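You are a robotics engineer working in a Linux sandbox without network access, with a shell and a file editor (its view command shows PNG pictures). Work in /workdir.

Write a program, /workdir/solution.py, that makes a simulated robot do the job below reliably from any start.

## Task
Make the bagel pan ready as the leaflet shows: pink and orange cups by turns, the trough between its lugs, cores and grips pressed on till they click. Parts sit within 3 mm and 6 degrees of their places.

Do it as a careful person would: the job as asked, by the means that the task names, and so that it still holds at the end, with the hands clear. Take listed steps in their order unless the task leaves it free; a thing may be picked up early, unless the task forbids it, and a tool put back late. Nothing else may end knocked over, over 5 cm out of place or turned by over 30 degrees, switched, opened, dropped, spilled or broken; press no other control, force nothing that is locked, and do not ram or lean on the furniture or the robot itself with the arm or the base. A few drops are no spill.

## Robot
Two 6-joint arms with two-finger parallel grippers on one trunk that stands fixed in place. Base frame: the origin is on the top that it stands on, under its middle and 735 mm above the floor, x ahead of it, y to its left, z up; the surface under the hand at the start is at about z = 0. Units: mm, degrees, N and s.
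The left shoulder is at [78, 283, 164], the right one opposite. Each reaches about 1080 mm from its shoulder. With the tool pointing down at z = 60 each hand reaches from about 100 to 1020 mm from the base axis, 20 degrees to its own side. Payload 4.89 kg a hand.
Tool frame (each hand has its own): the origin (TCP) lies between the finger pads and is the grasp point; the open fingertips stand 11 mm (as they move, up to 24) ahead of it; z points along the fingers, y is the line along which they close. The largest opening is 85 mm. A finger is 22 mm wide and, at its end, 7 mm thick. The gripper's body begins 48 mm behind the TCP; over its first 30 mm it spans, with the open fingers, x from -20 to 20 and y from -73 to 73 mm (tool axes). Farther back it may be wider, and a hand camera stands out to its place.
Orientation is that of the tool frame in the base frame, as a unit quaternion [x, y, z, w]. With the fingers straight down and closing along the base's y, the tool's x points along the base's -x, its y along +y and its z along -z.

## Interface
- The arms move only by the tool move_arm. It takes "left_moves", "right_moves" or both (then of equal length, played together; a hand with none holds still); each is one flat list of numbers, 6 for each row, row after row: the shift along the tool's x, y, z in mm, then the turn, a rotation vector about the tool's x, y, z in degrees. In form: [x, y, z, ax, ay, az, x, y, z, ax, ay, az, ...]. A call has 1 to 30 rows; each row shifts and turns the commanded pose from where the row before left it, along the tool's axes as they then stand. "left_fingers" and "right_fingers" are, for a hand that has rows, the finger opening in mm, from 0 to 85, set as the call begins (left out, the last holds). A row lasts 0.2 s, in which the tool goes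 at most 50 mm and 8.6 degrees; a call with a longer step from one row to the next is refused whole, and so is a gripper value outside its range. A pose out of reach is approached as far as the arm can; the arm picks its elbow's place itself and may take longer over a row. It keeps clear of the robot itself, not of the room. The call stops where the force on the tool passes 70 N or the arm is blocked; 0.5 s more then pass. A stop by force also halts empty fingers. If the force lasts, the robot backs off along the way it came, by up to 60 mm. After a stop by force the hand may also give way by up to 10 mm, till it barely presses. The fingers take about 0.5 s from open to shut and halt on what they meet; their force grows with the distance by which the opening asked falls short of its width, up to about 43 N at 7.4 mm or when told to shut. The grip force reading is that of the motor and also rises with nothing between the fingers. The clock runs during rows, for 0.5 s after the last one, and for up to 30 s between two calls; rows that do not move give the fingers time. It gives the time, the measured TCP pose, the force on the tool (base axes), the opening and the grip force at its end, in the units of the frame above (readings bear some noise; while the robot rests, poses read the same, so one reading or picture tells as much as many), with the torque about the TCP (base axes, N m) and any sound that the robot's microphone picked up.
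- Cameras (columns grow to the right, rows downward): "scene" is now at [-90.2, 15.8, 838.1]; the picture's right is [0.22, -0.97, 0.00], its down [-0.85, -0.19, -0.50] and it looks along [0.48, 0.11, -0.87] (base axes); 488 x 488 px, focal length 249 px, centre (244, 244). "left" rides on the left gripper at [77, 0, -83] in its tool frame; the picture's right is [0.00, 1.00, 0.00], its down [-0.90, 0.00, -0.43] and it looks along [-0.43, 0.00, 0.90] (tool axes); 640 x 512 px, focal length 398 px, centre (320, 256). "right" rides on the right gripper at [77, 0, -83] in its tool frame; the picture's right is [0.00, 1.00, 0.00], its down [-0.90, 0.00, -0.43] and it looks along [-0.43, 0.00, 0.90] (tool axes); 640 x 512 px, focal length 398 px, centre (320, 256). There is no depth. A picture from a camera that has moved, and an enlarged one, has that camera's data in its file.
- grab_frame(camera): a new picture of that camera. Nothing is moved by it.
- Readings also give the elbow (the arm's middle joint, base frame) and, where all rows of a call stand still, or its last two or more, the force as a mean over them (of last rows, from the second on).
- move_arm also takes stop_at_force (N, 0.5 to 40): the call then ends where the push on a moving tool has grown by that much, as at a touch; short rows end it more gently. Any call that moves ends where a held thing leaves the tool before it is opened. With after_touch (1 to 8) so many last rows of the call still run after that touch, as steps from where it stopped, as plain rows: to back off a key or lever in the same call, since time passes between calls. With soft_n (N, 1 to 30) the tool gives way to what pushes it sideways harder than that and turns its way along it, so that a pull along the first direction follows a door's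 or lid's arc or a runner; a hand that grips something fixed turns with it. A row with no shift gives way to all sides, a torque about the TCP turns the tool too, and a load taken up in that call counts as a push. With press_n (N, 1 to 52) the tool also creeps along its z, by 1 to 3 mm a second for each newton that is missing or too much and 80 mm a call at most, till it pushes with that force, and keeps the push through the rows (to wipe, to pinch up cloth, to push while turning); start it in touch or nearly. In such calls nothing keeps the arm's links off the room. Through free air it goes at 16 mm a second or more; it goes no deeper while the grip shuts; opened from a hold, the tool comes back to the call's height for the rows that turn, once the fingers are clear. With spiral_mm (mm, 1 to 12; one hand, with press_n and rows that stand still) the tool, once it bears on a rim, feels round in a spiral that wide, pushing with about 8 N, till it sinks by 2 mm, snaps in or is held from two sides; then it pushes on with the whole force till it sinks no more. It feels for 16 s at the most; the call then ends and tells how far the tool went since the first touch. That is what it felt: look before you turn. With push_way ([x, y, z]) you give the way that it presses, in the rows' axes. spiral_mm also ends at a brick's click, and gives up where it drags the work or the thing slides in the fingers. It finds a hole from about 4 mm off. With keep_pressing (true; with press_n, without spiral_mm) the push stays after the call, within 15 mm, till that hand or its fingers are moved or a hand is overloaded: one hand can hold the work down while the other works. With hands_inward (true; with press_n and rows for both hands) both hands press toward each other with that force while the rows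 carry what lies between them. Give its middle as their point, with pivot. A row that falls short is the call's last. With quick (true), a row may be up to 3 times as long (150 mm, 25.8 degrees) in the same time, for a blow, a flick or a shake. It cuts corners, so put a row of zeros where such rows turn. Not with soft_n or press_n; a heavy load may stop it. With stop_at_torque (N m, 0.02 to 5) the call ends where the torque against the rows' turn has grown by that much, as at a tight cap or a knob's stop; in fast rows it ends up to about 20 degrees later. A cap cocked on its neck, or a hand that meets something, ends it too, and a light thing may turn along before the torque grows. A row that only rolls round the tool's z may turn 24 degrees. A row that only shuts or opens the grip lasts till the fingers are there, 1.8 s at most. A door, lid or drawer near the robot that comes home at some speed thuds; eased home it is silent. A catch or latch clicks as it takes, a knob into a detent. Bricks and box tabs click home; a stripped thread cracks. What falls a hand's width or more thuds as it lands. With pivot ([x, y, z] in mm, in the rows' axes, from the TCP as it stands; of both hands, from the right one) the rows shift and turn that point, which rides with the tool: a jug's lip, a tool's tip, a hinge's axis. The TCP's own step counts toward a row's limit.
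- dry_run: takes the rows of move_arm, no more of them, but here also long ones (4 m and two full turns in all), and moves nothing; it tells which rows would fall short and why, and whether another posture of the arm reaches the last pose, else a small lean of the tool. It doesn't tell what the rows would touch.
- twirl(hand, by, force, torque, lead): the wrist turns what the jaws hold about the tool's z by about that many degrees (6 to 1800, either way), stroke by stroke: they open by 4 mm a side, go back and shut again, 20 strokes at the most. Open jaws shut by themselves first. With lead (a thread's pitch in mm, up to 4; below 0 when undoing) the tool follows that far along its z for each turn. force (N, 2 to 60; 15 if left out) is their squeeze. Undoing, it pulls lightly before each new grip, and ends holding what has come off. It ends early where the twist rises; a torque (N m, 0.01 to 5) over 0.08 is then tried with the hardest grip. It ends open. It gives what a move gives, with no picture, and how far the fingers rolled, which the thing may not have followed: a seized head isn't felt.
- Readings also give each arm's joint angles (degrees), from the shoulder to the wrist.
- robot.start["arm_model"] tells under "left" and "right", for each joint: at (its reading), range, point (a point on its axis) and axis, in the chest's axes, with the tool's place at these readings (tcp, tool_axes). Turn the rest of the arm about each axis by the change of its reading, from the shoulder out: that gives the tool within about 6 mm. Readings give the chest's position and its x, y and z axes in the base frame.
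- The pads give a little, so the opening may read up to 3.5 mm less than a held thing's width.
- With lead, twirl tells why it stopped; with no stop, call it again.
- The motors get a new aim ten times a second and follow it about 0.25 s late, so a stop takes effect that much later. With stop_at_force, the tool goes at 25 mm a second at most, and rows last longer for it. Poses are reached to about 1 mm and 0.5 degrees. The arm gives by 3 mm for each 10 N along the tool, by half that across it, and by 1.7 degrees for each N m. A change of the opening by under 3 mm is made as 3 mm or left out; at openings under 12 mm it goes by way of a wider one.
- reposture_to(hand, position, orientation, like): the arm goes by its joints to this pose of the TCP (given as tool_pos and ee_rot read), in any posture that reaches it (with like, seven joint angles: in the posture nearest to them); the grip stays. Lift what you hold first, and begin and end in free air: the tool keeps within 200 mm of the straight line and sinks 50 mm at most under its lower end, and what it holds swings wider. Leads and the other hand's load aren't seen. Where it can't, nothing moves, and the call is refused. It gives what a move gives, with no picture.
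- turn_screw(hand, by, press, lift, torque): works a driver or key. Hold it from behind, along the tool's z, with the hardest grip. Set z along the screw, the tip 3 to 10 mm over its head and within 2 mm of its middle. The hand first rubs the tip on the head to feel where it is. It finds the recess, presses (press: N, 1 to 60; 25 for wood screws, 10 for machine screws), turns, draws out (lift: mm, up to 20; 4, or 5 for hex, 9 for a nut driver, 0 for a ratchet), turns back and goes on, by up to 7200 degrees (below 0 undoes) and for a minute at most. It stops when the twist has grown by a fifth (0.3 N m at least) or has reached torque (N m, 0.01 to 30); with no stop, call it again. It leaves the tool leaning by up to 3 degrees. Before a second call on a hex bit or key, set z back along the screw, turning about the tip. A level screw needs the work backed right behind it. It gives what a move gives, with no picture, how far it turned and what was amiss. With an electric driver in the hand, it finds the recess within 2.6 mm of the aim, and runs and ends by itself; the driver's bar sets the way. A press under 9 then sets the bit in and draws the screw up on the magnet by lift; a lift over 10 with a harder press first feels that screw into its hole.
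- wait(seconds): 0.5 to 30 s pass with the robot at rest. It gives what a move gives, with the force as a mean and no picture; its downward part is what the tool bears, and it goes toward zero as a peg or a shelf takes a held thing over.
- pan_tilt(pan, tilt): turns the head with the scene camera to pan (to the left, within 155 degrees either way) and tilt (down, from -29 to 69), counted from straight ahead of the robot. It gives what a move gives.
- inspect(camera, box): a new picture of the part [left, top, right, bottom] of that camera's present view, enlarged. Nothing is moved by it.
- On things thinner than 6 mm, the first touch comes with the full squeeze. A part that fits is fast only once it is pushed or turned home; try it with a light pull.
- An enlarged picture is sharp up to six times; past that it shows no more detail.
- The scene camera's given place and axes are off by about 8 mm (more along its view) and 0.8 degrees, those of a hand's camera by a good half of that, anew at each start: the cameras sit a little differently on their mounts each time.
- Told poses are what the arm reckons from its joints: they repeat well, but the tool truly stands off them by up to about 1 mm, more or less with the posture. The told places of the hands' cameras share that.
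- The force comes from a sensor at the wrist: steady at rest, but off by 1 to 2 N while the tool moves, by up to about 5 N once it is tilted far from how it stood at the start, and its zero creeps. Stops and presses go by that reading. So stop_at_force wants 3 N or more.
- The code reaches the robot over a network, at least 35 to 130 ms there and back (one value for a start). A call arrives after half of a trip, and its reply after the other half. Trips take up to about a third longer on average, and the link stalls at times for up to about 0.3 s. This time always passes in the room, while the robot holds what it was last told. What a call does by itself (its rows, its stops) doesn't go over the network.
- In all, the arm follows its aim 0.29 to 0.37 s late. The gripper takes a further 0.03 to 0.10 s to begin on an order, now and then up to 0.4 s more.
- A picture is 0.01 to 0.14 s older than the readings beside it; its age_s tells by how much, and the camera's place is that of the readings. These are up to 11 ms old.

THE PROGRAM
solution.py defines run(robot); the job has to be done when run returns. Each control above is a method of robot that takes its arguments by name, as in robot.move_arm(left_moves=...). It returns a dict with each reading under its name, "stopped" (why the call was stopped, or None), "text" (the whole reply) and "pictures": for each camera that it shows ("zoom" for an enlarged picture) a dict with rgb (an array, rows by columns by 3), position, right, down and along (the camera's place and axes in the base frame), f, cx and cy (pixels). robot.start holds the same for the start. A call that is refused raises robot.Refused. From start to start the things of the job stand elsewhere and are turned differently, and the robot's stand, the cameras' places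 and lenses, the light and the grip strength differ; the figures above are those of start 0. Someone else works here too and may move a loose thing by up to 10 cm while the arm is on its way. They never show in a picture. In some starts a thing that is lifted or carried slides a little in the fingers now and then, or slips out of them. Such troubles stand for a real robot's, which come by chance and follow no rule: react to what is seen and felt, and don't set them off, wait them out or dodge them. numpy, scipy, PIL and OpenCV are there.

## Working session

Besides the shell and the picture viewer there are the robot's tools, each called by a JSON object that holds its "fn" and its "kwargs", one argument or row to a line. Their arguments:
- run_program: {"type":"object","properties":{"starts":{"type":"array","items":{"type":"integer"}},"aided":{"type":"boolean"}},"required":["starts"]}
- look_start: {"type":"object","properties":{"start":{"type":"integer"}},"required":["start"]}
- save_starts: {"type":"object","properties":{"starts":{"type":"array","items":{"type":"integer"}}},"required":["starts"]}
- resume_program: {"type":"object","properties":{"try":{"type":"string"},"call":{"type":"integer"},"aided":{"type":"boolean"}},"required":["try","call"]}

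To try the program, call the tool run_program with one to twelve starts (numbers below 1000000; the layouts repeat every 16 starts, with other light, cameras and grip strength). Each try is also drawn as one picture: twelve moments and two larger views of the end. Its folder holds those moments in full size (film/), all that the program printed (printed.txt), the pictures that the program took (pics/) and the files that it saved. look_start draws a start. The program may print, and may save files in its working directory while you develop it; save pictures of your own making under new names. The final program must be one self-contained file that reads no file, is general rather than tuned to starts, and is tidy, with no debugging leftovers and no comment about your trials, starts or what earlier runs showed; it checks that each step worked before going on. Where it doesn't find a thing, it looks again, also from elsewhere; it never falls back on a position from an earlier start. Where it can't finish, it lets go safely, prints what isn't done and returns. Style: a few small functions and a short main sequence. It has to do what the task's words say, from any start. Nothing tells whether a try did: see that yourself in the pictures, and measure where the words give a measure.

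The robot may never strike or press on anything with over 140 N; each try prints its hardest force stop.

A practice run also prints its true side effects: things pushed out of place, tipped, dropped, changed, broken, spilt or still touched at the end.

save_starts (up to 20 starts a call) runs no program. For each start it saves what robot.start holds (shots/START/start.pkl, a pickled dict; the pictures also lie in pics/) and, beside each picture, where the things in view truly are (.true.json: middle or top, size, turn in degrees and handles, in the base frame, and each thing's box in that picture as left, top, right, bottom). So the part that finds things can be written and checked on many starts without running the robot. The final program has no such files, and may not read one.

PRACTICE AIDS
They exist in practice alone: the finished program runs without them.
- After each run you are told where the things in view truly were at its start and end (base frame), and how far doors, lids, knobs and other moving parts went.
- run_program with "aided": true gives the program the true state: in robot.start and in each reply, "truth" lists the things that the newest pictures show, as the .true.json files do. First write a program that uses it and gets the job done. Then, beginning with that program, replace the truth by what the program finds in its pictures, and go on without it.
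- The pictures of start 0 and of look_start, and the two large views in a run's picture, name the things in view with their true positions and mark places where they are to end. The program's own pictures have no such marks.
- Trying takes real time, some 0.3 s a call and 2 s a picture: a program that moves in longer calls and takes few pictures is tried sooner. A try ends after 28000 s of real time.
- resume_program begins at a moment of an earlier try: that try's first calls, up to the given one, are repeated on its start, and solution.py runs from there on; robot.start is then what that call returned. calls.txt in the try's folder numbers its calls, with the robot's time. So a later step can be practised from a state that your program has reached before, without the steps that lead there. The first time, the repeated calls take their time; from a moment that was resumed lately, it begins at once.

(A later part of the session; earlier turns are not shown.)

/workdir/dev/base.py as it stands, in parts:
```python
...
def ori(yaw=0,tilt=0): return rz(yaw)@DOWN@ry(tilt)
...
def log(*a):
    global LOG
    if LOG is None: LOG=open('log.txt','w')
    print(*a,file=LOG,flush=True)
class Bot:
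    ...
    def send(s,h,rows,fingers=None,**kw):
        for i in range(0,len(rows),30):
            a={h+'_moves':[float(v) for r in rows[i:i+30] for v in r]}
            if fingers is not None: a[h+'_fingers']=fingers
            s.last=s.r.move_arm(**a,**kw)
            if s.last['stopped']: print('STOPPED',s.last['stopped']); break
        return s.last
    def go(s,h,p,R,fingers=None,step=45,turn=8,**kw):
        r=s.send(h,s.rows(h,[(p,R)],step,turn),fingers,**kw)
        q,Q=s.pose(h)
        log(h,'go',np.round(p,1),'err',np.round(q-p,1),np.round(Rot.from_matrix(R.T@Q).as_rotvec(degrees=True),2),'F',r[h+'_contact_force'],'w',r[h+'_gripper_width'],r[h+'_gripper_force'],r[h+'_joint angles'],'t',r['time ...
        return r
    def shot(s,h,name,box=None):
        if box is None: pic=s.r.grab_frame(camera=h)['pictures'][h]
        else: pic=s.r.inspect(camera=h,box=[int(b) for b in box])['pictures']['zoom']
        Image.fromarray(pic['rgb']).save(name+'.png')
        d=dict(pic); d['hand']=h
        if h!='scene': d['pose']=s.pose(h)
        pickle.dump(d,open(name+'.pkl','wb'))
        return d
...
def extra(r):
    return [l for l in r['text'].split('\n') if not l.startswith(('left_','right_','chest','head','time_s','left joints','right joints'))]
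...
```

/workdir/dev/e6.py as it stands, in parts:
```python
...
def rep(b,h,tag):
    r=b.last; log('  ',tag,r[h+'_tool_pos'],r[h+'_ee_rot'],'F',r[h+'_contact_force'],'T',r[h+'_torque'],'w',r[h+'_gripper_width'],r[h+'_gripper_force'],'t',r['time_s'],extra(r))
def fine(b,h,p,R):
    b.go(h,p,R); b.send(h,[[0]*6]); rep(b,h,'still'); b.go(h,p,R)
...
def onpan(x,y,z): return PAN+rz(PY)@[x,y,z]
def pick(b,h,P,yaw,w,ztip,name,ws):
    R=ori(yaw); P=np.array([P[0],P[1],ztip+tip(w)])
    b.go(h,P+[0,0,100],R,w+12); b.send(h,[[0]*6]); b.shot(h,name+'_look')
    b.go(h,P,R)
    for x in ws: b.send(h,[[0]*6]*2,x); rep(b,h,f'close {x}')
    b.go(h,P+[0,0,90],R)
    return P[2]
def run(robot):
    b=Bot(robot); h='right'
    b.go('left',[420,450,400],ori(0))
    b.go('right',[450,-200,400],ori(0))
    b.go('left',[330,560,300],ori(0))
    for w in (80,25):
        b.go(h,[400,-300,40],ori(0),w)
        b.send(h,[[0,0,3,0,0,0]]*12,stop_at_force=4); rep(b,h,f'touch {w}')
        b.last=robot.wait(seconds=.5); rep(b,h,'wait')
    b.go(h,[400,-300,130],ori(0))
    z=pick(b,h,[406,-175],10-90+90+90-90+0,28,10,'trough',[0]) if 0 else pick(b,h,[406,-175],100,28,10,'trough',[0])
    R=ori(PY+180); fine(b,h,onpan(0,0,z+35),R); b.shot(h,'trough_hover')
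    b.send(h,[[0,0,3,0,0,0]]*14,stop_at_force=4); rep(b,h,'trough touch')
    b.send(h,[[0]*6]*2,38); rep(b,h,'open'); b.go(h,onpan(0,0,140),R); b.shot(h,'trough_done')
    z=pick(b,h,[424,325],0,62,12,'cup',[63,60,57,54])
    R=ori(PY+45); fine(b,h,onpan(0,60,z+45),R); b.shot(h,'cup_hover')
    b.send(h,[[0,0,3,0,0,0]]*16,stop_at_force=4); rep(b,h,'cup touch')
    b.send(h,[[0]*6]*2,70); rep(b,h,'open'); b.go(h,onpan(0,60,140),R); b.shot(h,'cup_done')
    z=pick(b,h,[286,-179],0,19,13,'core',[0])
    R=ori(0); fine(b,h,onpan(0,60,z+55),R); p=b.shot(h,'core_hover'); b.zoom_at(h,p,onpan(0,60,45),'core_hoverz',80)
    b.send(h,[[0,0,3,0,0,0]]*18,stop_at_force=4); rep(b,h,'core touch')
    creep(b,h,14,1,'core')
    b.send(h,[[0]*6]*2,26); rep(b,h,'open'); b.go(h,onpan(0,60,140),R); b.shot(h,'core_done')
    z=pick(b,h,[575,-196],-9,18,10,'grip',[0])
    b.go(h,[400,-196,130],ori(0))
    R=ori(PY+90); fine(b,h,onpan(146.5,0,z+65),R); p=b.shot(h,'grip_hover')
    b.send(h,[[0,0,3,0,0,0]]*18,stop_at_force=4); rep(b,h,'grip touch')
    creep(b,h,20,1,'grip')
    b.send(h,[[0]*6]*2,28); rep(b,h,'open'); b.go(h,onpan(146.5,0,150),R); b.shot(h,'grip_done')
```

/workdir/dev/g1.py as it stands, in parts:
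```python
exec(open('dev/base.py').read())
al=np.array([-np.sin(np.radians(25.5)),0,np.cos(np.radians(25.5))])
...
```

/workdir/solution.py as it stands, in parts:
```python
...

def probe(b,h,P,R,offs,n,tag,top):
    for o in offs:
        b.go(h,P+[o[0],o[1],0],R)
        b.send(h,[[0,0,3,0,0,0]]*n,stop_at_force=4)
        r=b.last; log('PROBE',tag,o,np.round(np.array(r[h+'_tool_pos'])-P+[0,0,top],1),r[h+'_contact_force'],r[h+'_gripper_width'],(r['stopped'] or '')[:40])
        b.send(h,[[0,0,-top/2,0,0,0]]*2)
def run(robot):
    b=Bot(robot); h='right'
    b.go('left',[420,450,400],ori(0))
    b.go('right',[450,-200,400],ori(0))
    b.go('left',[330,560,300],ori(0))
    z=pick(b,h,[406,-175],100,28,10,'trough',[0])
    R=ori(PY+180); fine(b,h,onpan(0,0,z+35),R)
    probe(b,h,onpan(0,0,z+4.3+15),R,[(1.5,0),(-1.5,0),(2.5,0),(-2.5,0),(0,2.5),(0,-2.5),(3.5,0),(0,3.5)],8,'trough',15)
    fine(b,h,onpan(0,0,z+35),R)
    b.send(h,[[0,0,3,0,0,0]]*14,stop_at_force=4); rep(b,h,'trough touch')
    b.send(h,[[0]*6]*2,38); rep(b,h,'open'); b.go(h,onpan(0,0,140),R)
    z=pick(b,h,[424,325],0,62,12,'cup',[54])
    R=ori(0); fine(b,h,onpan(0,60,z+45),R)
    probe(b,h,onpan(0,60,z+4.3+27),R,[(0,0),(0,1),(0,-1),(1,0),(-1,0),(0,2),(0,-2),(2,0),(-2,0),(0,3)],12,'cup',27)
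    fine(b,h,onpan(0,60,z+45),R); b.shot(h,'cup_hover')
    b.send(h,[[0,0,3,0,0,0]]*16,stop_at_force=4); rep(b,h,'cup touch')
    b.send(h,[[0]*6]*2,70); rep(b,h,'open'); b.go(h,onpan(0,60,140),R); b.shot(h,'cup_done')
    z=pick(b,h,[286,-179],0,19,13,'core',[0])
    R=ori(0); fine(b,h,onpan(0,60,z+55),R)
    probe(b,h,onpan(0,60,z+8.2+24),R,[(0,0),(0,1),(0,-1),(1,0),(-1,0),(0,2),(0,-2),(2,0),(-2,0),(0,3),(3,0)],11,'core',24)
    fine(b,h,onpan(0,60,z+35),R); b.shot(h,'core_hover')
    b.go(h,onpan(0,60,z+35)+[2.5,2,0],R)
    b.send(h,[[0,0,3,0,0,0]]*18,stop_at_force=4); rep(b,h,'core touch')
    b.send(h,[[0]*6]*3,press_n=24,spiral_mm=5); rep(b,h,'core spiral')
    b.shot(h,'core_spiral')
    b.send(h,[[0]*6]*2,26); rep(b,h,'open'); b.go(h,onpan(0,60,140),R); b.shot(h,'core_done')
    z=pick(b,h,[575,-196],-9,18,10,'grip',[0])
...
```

```bash
cd /workdir; python - <<'E'
s=open('dev/e6.py').read()
head=s.split('def run(robot):')[0]
body='''
def probe(b,h,P,R,offs,n,tag,top):
    for o in offs:
        b.go(h,P+[o[0],o[1],0],R)
        b.send(h,[[0,0,3,0,0,0]]*n,stop_at_force=3)
        r=b.last; log('PROBE',tag,o,np.round(np.array(r[h+'_tool_pos'])-P+[0,0,top],1),r[h+'_contact_force'],r[h+'_gripper_width'])
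        b.send(h,[[0]*6]*3,press_n=o[2],spiral_mm=4)
        r=b.last; log('  SPIRAL',np.round(np.array(r[h+'_tool_pos'])-P+[0,0,top],1),r[h+'_contact_force'],r[h+'_gripper_width'],r['time_s'],[e[:110] for e in extra(r)])
        b.send(h,[[0,0,-top/2,0,0,0]]*2)
def run(robot):
    b=Bot(robot); h='right'
    b.go('left',[420,450,400],ori(0))
    b.go('right',[450,-200,400],ori(0))
    b.go('left',[330,560,300],ori(0))
    z=pick(b,h,[406,-175],100,28,10,'trough',[0])
    R=ori(PY+180); fine(b,h,onpan(0,0,z+35),R)
    probe(b,h,onpan(0,0,z+4.3+15),R,[(2,0,8),(-2.5,0,5),(0,3,4),(2,-3,8)],8,'trough',15)
    fine(b,h,onpan(0,0,z+35),R)
    b.send(h,[[0,0,3,0,0,0]]*14,stop_at_force=4); rep(b,h,'trough touch')
    b.send(h,[[0]*6]*2,38); rep(b,h,'open'); b.go(h,onpan(0,0,140),R)
    z=pick(b,h,[424,325],0,62,12,'cup',[54,50,46])
    R=ori(0); fine(b,h,onpan(0,60,z+45),R); b.shot(h,'cup_hover0')
    probe(b,h,onpan(0,60,z+4.3+27),R,[(0,2,4),(0,-2.5,4),(2.5,0,6),(-2.5,0,3),(2,2,4),(-2,-2,8),(0,0,4)],12,'cup',27)
    fine(b,h,onpan(0,60,z+45),R); b.shot(h,'cup_hover')
    b.send(h,[[0,0,3,0,0,0]]*16,stop_at_force=4); rep(b,h,'cup touch')
    b.send(h,[[0]*6]*2,70); rep(b,h,'open'); b.go(h,onpan(0,60,140),R); b.shot(h,'cup_done')
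    z=pick(b,h,[575,-196],-9,18,10,'grip',[0])
    b.go(h,[400,-196,130],ori(0))
    R=ori(PY+90); fine(b,h,onpan(146.5,0,z+65),R)
    probe(b,h,onpan(146.5,0,z+22.1+24),R,[(0,2,8),(2.5,0,8),(-3,3,8),(1,-3,22)],11,'grip',24)
    b.send(h,[[0]*6]*2,28); rep(b,h,'open'); b.go(h,onpan(146.5,0,150),R); b.shot(h,'grip_done')
'''
open('dev/e8.py','w').write(head+body)
open('solution.py','w').write(open('dev/base.py').read().replace("print('STOPPED',s.last['stopped']); ","")+head+body)
E
```

```text
(no output)
```

{"fn": "run_program", "kwargs": {
  "starts": [0]
}}

```text
start 0: the program ran to its end; ended at 307 s after 111 calls; force stops 0; side effects: none; picture: runs/010_start0/film.png
truly, at the start (base frame, mm): bagel pan middle [328.0, 120.0, 20.0], turned -89.0 degrees; pink ring cup middle [205.0, 333.0, 12.0], turned -88.0 degrees; orange ring cup middle [292.0, 346.0, 12.0], turned 108.0 degrees; pink ring cup middle [383.0, 471.0, 12.0], turned -90.0 degrees; orange ring cup middle [302.0, 466.0, 12.0], turned 92.0 degrees; pink ring cup middle [424.0, 325.0, 12.0], turned -93.0 degrees; orange ring cup middle [558.0, 445.0, 12.0], turned -92.0 degrees; steam trough middle [406.0, -175.0, 12.0], turned -80.0 degrees; centre core middle [304.0, -105.0, 17.0], turned -119.0 degrees; centre core middle [212.0, -107.0, 10.0], turned 176.0 degrees; centre core middle [183.0, -250.0, 17.0], turned -112.0 degrees; centre core middle [469.0, 1.0, 17.0], turned -114.0 degrees; centre core middle [286.0, -179.0, 17.0], turned -68.0 degrees; centre core middle [345.0, -126.0, 17.0], turned -87.0 degrees; handle grip middle [565.0, -137.0, 13.0], turned -69.0 degrees; handle grip middle [575.0, -196.0, 13.0], turned -99.0 degrees
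truly, at the end (base frame, mm): bagel pan middle [357.0, 117.0, 20.0], turned -89.0 degrees; pink ring cup middle [404.0, 109.0, 27.0], turned -112.0 degrees; orange ring cup middle [558.0, 445.0, 12.0], turned -92.0 degrees; steam trough middle [354.0, 118.0, 20.0], turned -89.0 degrees; centre core middle [304.0, -105.0, 17.0], turned -119.0 degrees; centre core middle [212.0, -107.0, 10.0], turned 176.0 degrees; centre core middle [183.0, -250.0, 17.0], turned -112.0 degrees; centre core middle [475.0, 2.0, 17.0], turned -111.0 degrees; centre core middle [286.0, -179.0, 17.0], turned -68.0 degrees; centre core middle [345.0, -126.0, 17.0], turned -87.0 degrees; handle grip middle [325.0, -32.0, 37.0], turned -81.0 degrees; leaflet middle [622.0, 121.0, 133.0], turned -95.0 degrees
```

```bash
cd /workdir; grep -v "right go\|left go" runs/010_start0/log.txt | cut -c1-330
```

```text
   close 0 [405.6, -175.6, 33.8] [0.765, -0.643, -0.001, -0.001] F [-0.2, 0.6, 1.4] T [-0.08, -0.06, 0.01] w 28.1 43.1 t 11.9 []
   still [326.5, 120.5, 70.3] [0.713, -0.701, -0.001, 0.001] F [0.6, 0.0, 0.3] T [0.0, 0.06, 0.01] w 28.1 43.0 t 16.1 []
PROBE trough (2, 0, 8) [2.4 0.5 6.7] [0.4, 0.2, 1.2] 28.1
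  SPIRAL [ 0.4  0.5 -0.3] [0.1, -0.2, 0.6] 28.1 24.6 ['the right tool went since the first touch: [-2.2, 0.2, -6.9]', 'stopped in row 3 (right hand): it sank and bears again, or is held from two sides; the commanded pose is now t']
PROBE trough (-2.5, 0, 5) [-1.7  0.2  6.8] [-0.1, 0.6, 1.3] 28.1
  SPIRAL [-0.1 -0.  -0.2] [-0.1, -0.3, 0.7] 28.1 32.6 ['the right tool went since the first touch: [1.7, -0.2, -6.9]', 'stopped in row 3 (right hand): it sank and bears again, or is held from two sides; the commanded pose is now t']
PROBE trough (0, 3, 4) [0.2 3.3 6.7] [0.0, -0.4, 1.0] 28.1
  SPIRAL [ 5.1 -0.7 -0. ] [0.2, 0.5, 1.1] 28.1 52.5 ['the right tool went since the first touch: [5.0, -4.2, -6.6]', 'stopped in row 3 (right hand): it sank and bears again, or is held from two sides; the commanded pose is now t']
PROBE trough (2, -3, 8) [ 2.5 -2.5  6.8] [0.3, 0.3, 1.5] 28.1
  SPIRAL [ 5.2  0.8 -0.5] [0.2, 0.2, 1.4] 28.1 70.7 ['the right tool went since the first touch: [2.6, 3.1, -7.4]', 'stopped in row 3 (right hand): it sank and bears again, or is held from two sides; the commanded pose is now t']
   still [327.2, 119.8, 68.2] [0.711, -0.703, -0.001, -0.001] F [0.1, 0.1, -0.1] T [0.01, 0.01, 0.0] w 28.1 43.1 t 73.6 []
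   trough touch [328.1, 121.2, 45.8] [0.711, -0.703, -0.001, -0.001] F [0.4, 0.3, 1.6] T [0.04, 0.05, 0.01] w 28.1 43.0 t 77.1 ["stopped in row 10 (right hand): the force on the tool changed by as much as was asked; the commanded pose now lies on the row's line, as far along as the tool got"]
   open [328.1, 121.3, 45.7] [0.711, -0.703, 0.002, 0.001] F [0.7, -0.1, 0.9] T [0.01, 0.04, 0.02] w 38.0 0.0 t 78.4 []
   close 54 [423.4, 325.6, 31.9] [-0.003, 1.0, 0.001, -0.003] F [0.1, -0.3, 3.5] T [0.04, 0.02, 0.02] w 55.1 3.9 t 86.7 []
   close 50 [423.4, 325.9, 32.3] [-0.003, 1.0, 0.001, -0.003] F [0.2, -0.7, 4.2] T [0.03, 0.07, 0.0] w 51.2 7.5 t 88.0 []
   close 46 [423.4, 326.0, 32.8] [-0.003, 1.0, 0.001, -0.003] F [-0.8, -1.6, 7.0] T [-0.04, 0.02, 0.0] w 48.9 10.9 t 89.8 []
   still [388.2, 120.9, 75.5] [0.002, 1.0, 0.001, 0.001] F [-0.1, -0.6, 0.2] T [0.09, -0.01, 0.01] w 48.4 10.1 t 93.5 []
PROBE cup (0, 2, 4) [-0.3  2.7 22. ] [0.3, -0.1, 1.3] 48.4
  SPIRAL [ 5.   2.8 -1.2] [-0.1, -0.2, 1.6] 61.9 112.2 ['the right tool went since the first touch: [5.0, 0.1, -23.2]', 'stopped in row 3 (right hand): it sank and bears again, or is held from two sides; the commanded pose is now t']
PROBE cup (0, -2.5, 4) [ 0.5 -2.6 18.3] [-0.3, 0.2, 1.3] 61.9
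  SPIRAL [ 4.4  1.7 -1.4] [-0.1, -0.1, 1.7] 61.9 127.5 ['the right tool went since the first touch: [3.8, 4.3, -19.7]', 'stopped in row 3 (right hand): it sank and bears again, or is held from two sides; the commanded pose is now t']
PROBE cup (2.5, 0, 6) [ 2.8  0.2 16.9] [1.1, 0.0, 1.0] 61.9
  SPIRAL [ 4.3  1.4 -1.6] [-0.1, 0.0, 1.7] 61.9 136.3 ['the right tool went since the first touch: [1.1, 1.0, -17.9]', 'stopped in row 3 (right hand): it sank and bears again, or is held from two sides; the commanded pose is now t']
PROBE cup (-2.5, 0, 3) [-2.8 -0.1 18.3] [0.8, 0.2, 1.6] 61.9
  SPIRAL [ 4.1  2.2 -1.5] [0.2, -0.1, 3.4] 61.9 158.7 ['the right tool went since the first touch: [6.8, 2.3, -19.5]']
PROBE cup (2, 2, 4) [ 2.3  1.8 16.7] [1.0, 0.1, 1.2] 61.9
  SPIRAL [ 4.4  1.6 -1.7] [-0.3, 0.3, 1.5] 61.9 168.3 ['the right tool went since the first touch: [1.8, -0.4, -18.0]', 'stopped in row 3 (right hand): it sank and bears again, or is held from two sides; the commanded pose is now t']
PROBE cup (-2, -2, 8) [-1.7 -2.1 18.1] [0.1, -0.2, 1.5] 61.9
  SPIRAL [ 0.  -4.9  6.6] [-1.2, 0.4, 8.4] 61.9 190.3 ['the right tool went since the first touch: [1.5, -2.8, -11.3]']
PROBE cup (0, 0, 4) [ 0.1 -0.8 15.7] [0.2, -0.7, 0.6] 61.9
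  SPIRAL [ 0.  -0.3  6.9] [0.0, -0.8, 1.3] 61.9 198.3 ['the right tool went since the first touch: [-0.5, -0.2, -8.2]', 'stopped in row 3 (right hand): it sank and bears again, or is held from two sides; the commanded pose is now t']
   still [387.6, 121.4, 75.4] [0.001, 1.0, -0.001, 0.0] F [0.0, -0.6, 0.6] T [0.09, -0.01, 0.0] w 61.9 42.8 t 201.3 []
   cup touch [388.0, 121.2, 50.0] [0.001, 1.0, -0.001, 0.0] F [0.4, 0.2, 0.4] T [-0.01, 0.04, 0.02] w 61.9 42.3 t 205.2 ["stopped in row 11 (right hand): the force on the tool changed by as much as was asked; the commanded pose now lies on the row's line, as far along as the tool got"]
   open [388.0, 121.2, 50.1] [0.001, 1.0, -0.001, 0.0] F [0.4, 0.3, 0.9] T [-0.04, 0.04, 0.02] w 70.5 0.6 t 206.5 []
   close 0 [574.6, -195.8, 34.4] [0.079, 0.997, -0.001, 0.001] F [-0.1, -1.1, 1.8] T [0.12, -0.02, 0.03] w 17.9 42.5 t 214.2 []
   still [330.0, -25.5, 99.8] [-0.004, 1.0, -0.002, -0.002] F [0.0, -0.1, 0.7] T [0.03, -0.03, 0.01] w 17.9 43.6 t 219.6 []
PROBE grip (0, 2, 8) [-0.5  2.7 17. ] [-0.2, -0.3, 1.7] 17.9
  SPIRAL [-0.1  3.2 16.7] [-2.1, 0.9, 8.5] 17.9 240.3 ['the right tool went since the first touch: [0.2, 0.7, 0.0]']
PROBE grip (2.5, 0, 8) [ 2.5 -0.1 17. ] [0.2, 0.0, 2.0] 17.9
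  SPIRAL [ 2.5 -0.2 16.6] [-0.8, 1.4, 8.1] 17.9 261.2 ['the right tool went since the first touch: [0.1, -0.1, -0.1]']
PROBE grip (-3, 3, 8) [-3.   2.9 17.9] [1.1, -0.4, 1.9] 17.9
  SPIRAL [-5.1 -3.3 16.3] [-2.7, 0.5, 9.3] 17.9 282.0 ['the right tool went since the first touch: [-2.0, -6.3, -1.5]']
PROBE grip (1, -3, 22) [ 1.2 -2.9 16.7] [-0.2, -0.3, 1.5] 17.9
  SPIRAL [ 1.3 -2.5 16.4] [-1.0, 1.9, 10.1] 17.9 302.9 ['the right tool went since the first touch: [0.3, 0.2, -0.3]']
   open [330.4, -30.1, 92.4] [-0.005, 1.0, 0.002, 0.0] F [0.1, 0.1, 1.0] T [0.0, 0.02, -0.01] w 28.1 0.0 t 305.4 []
```

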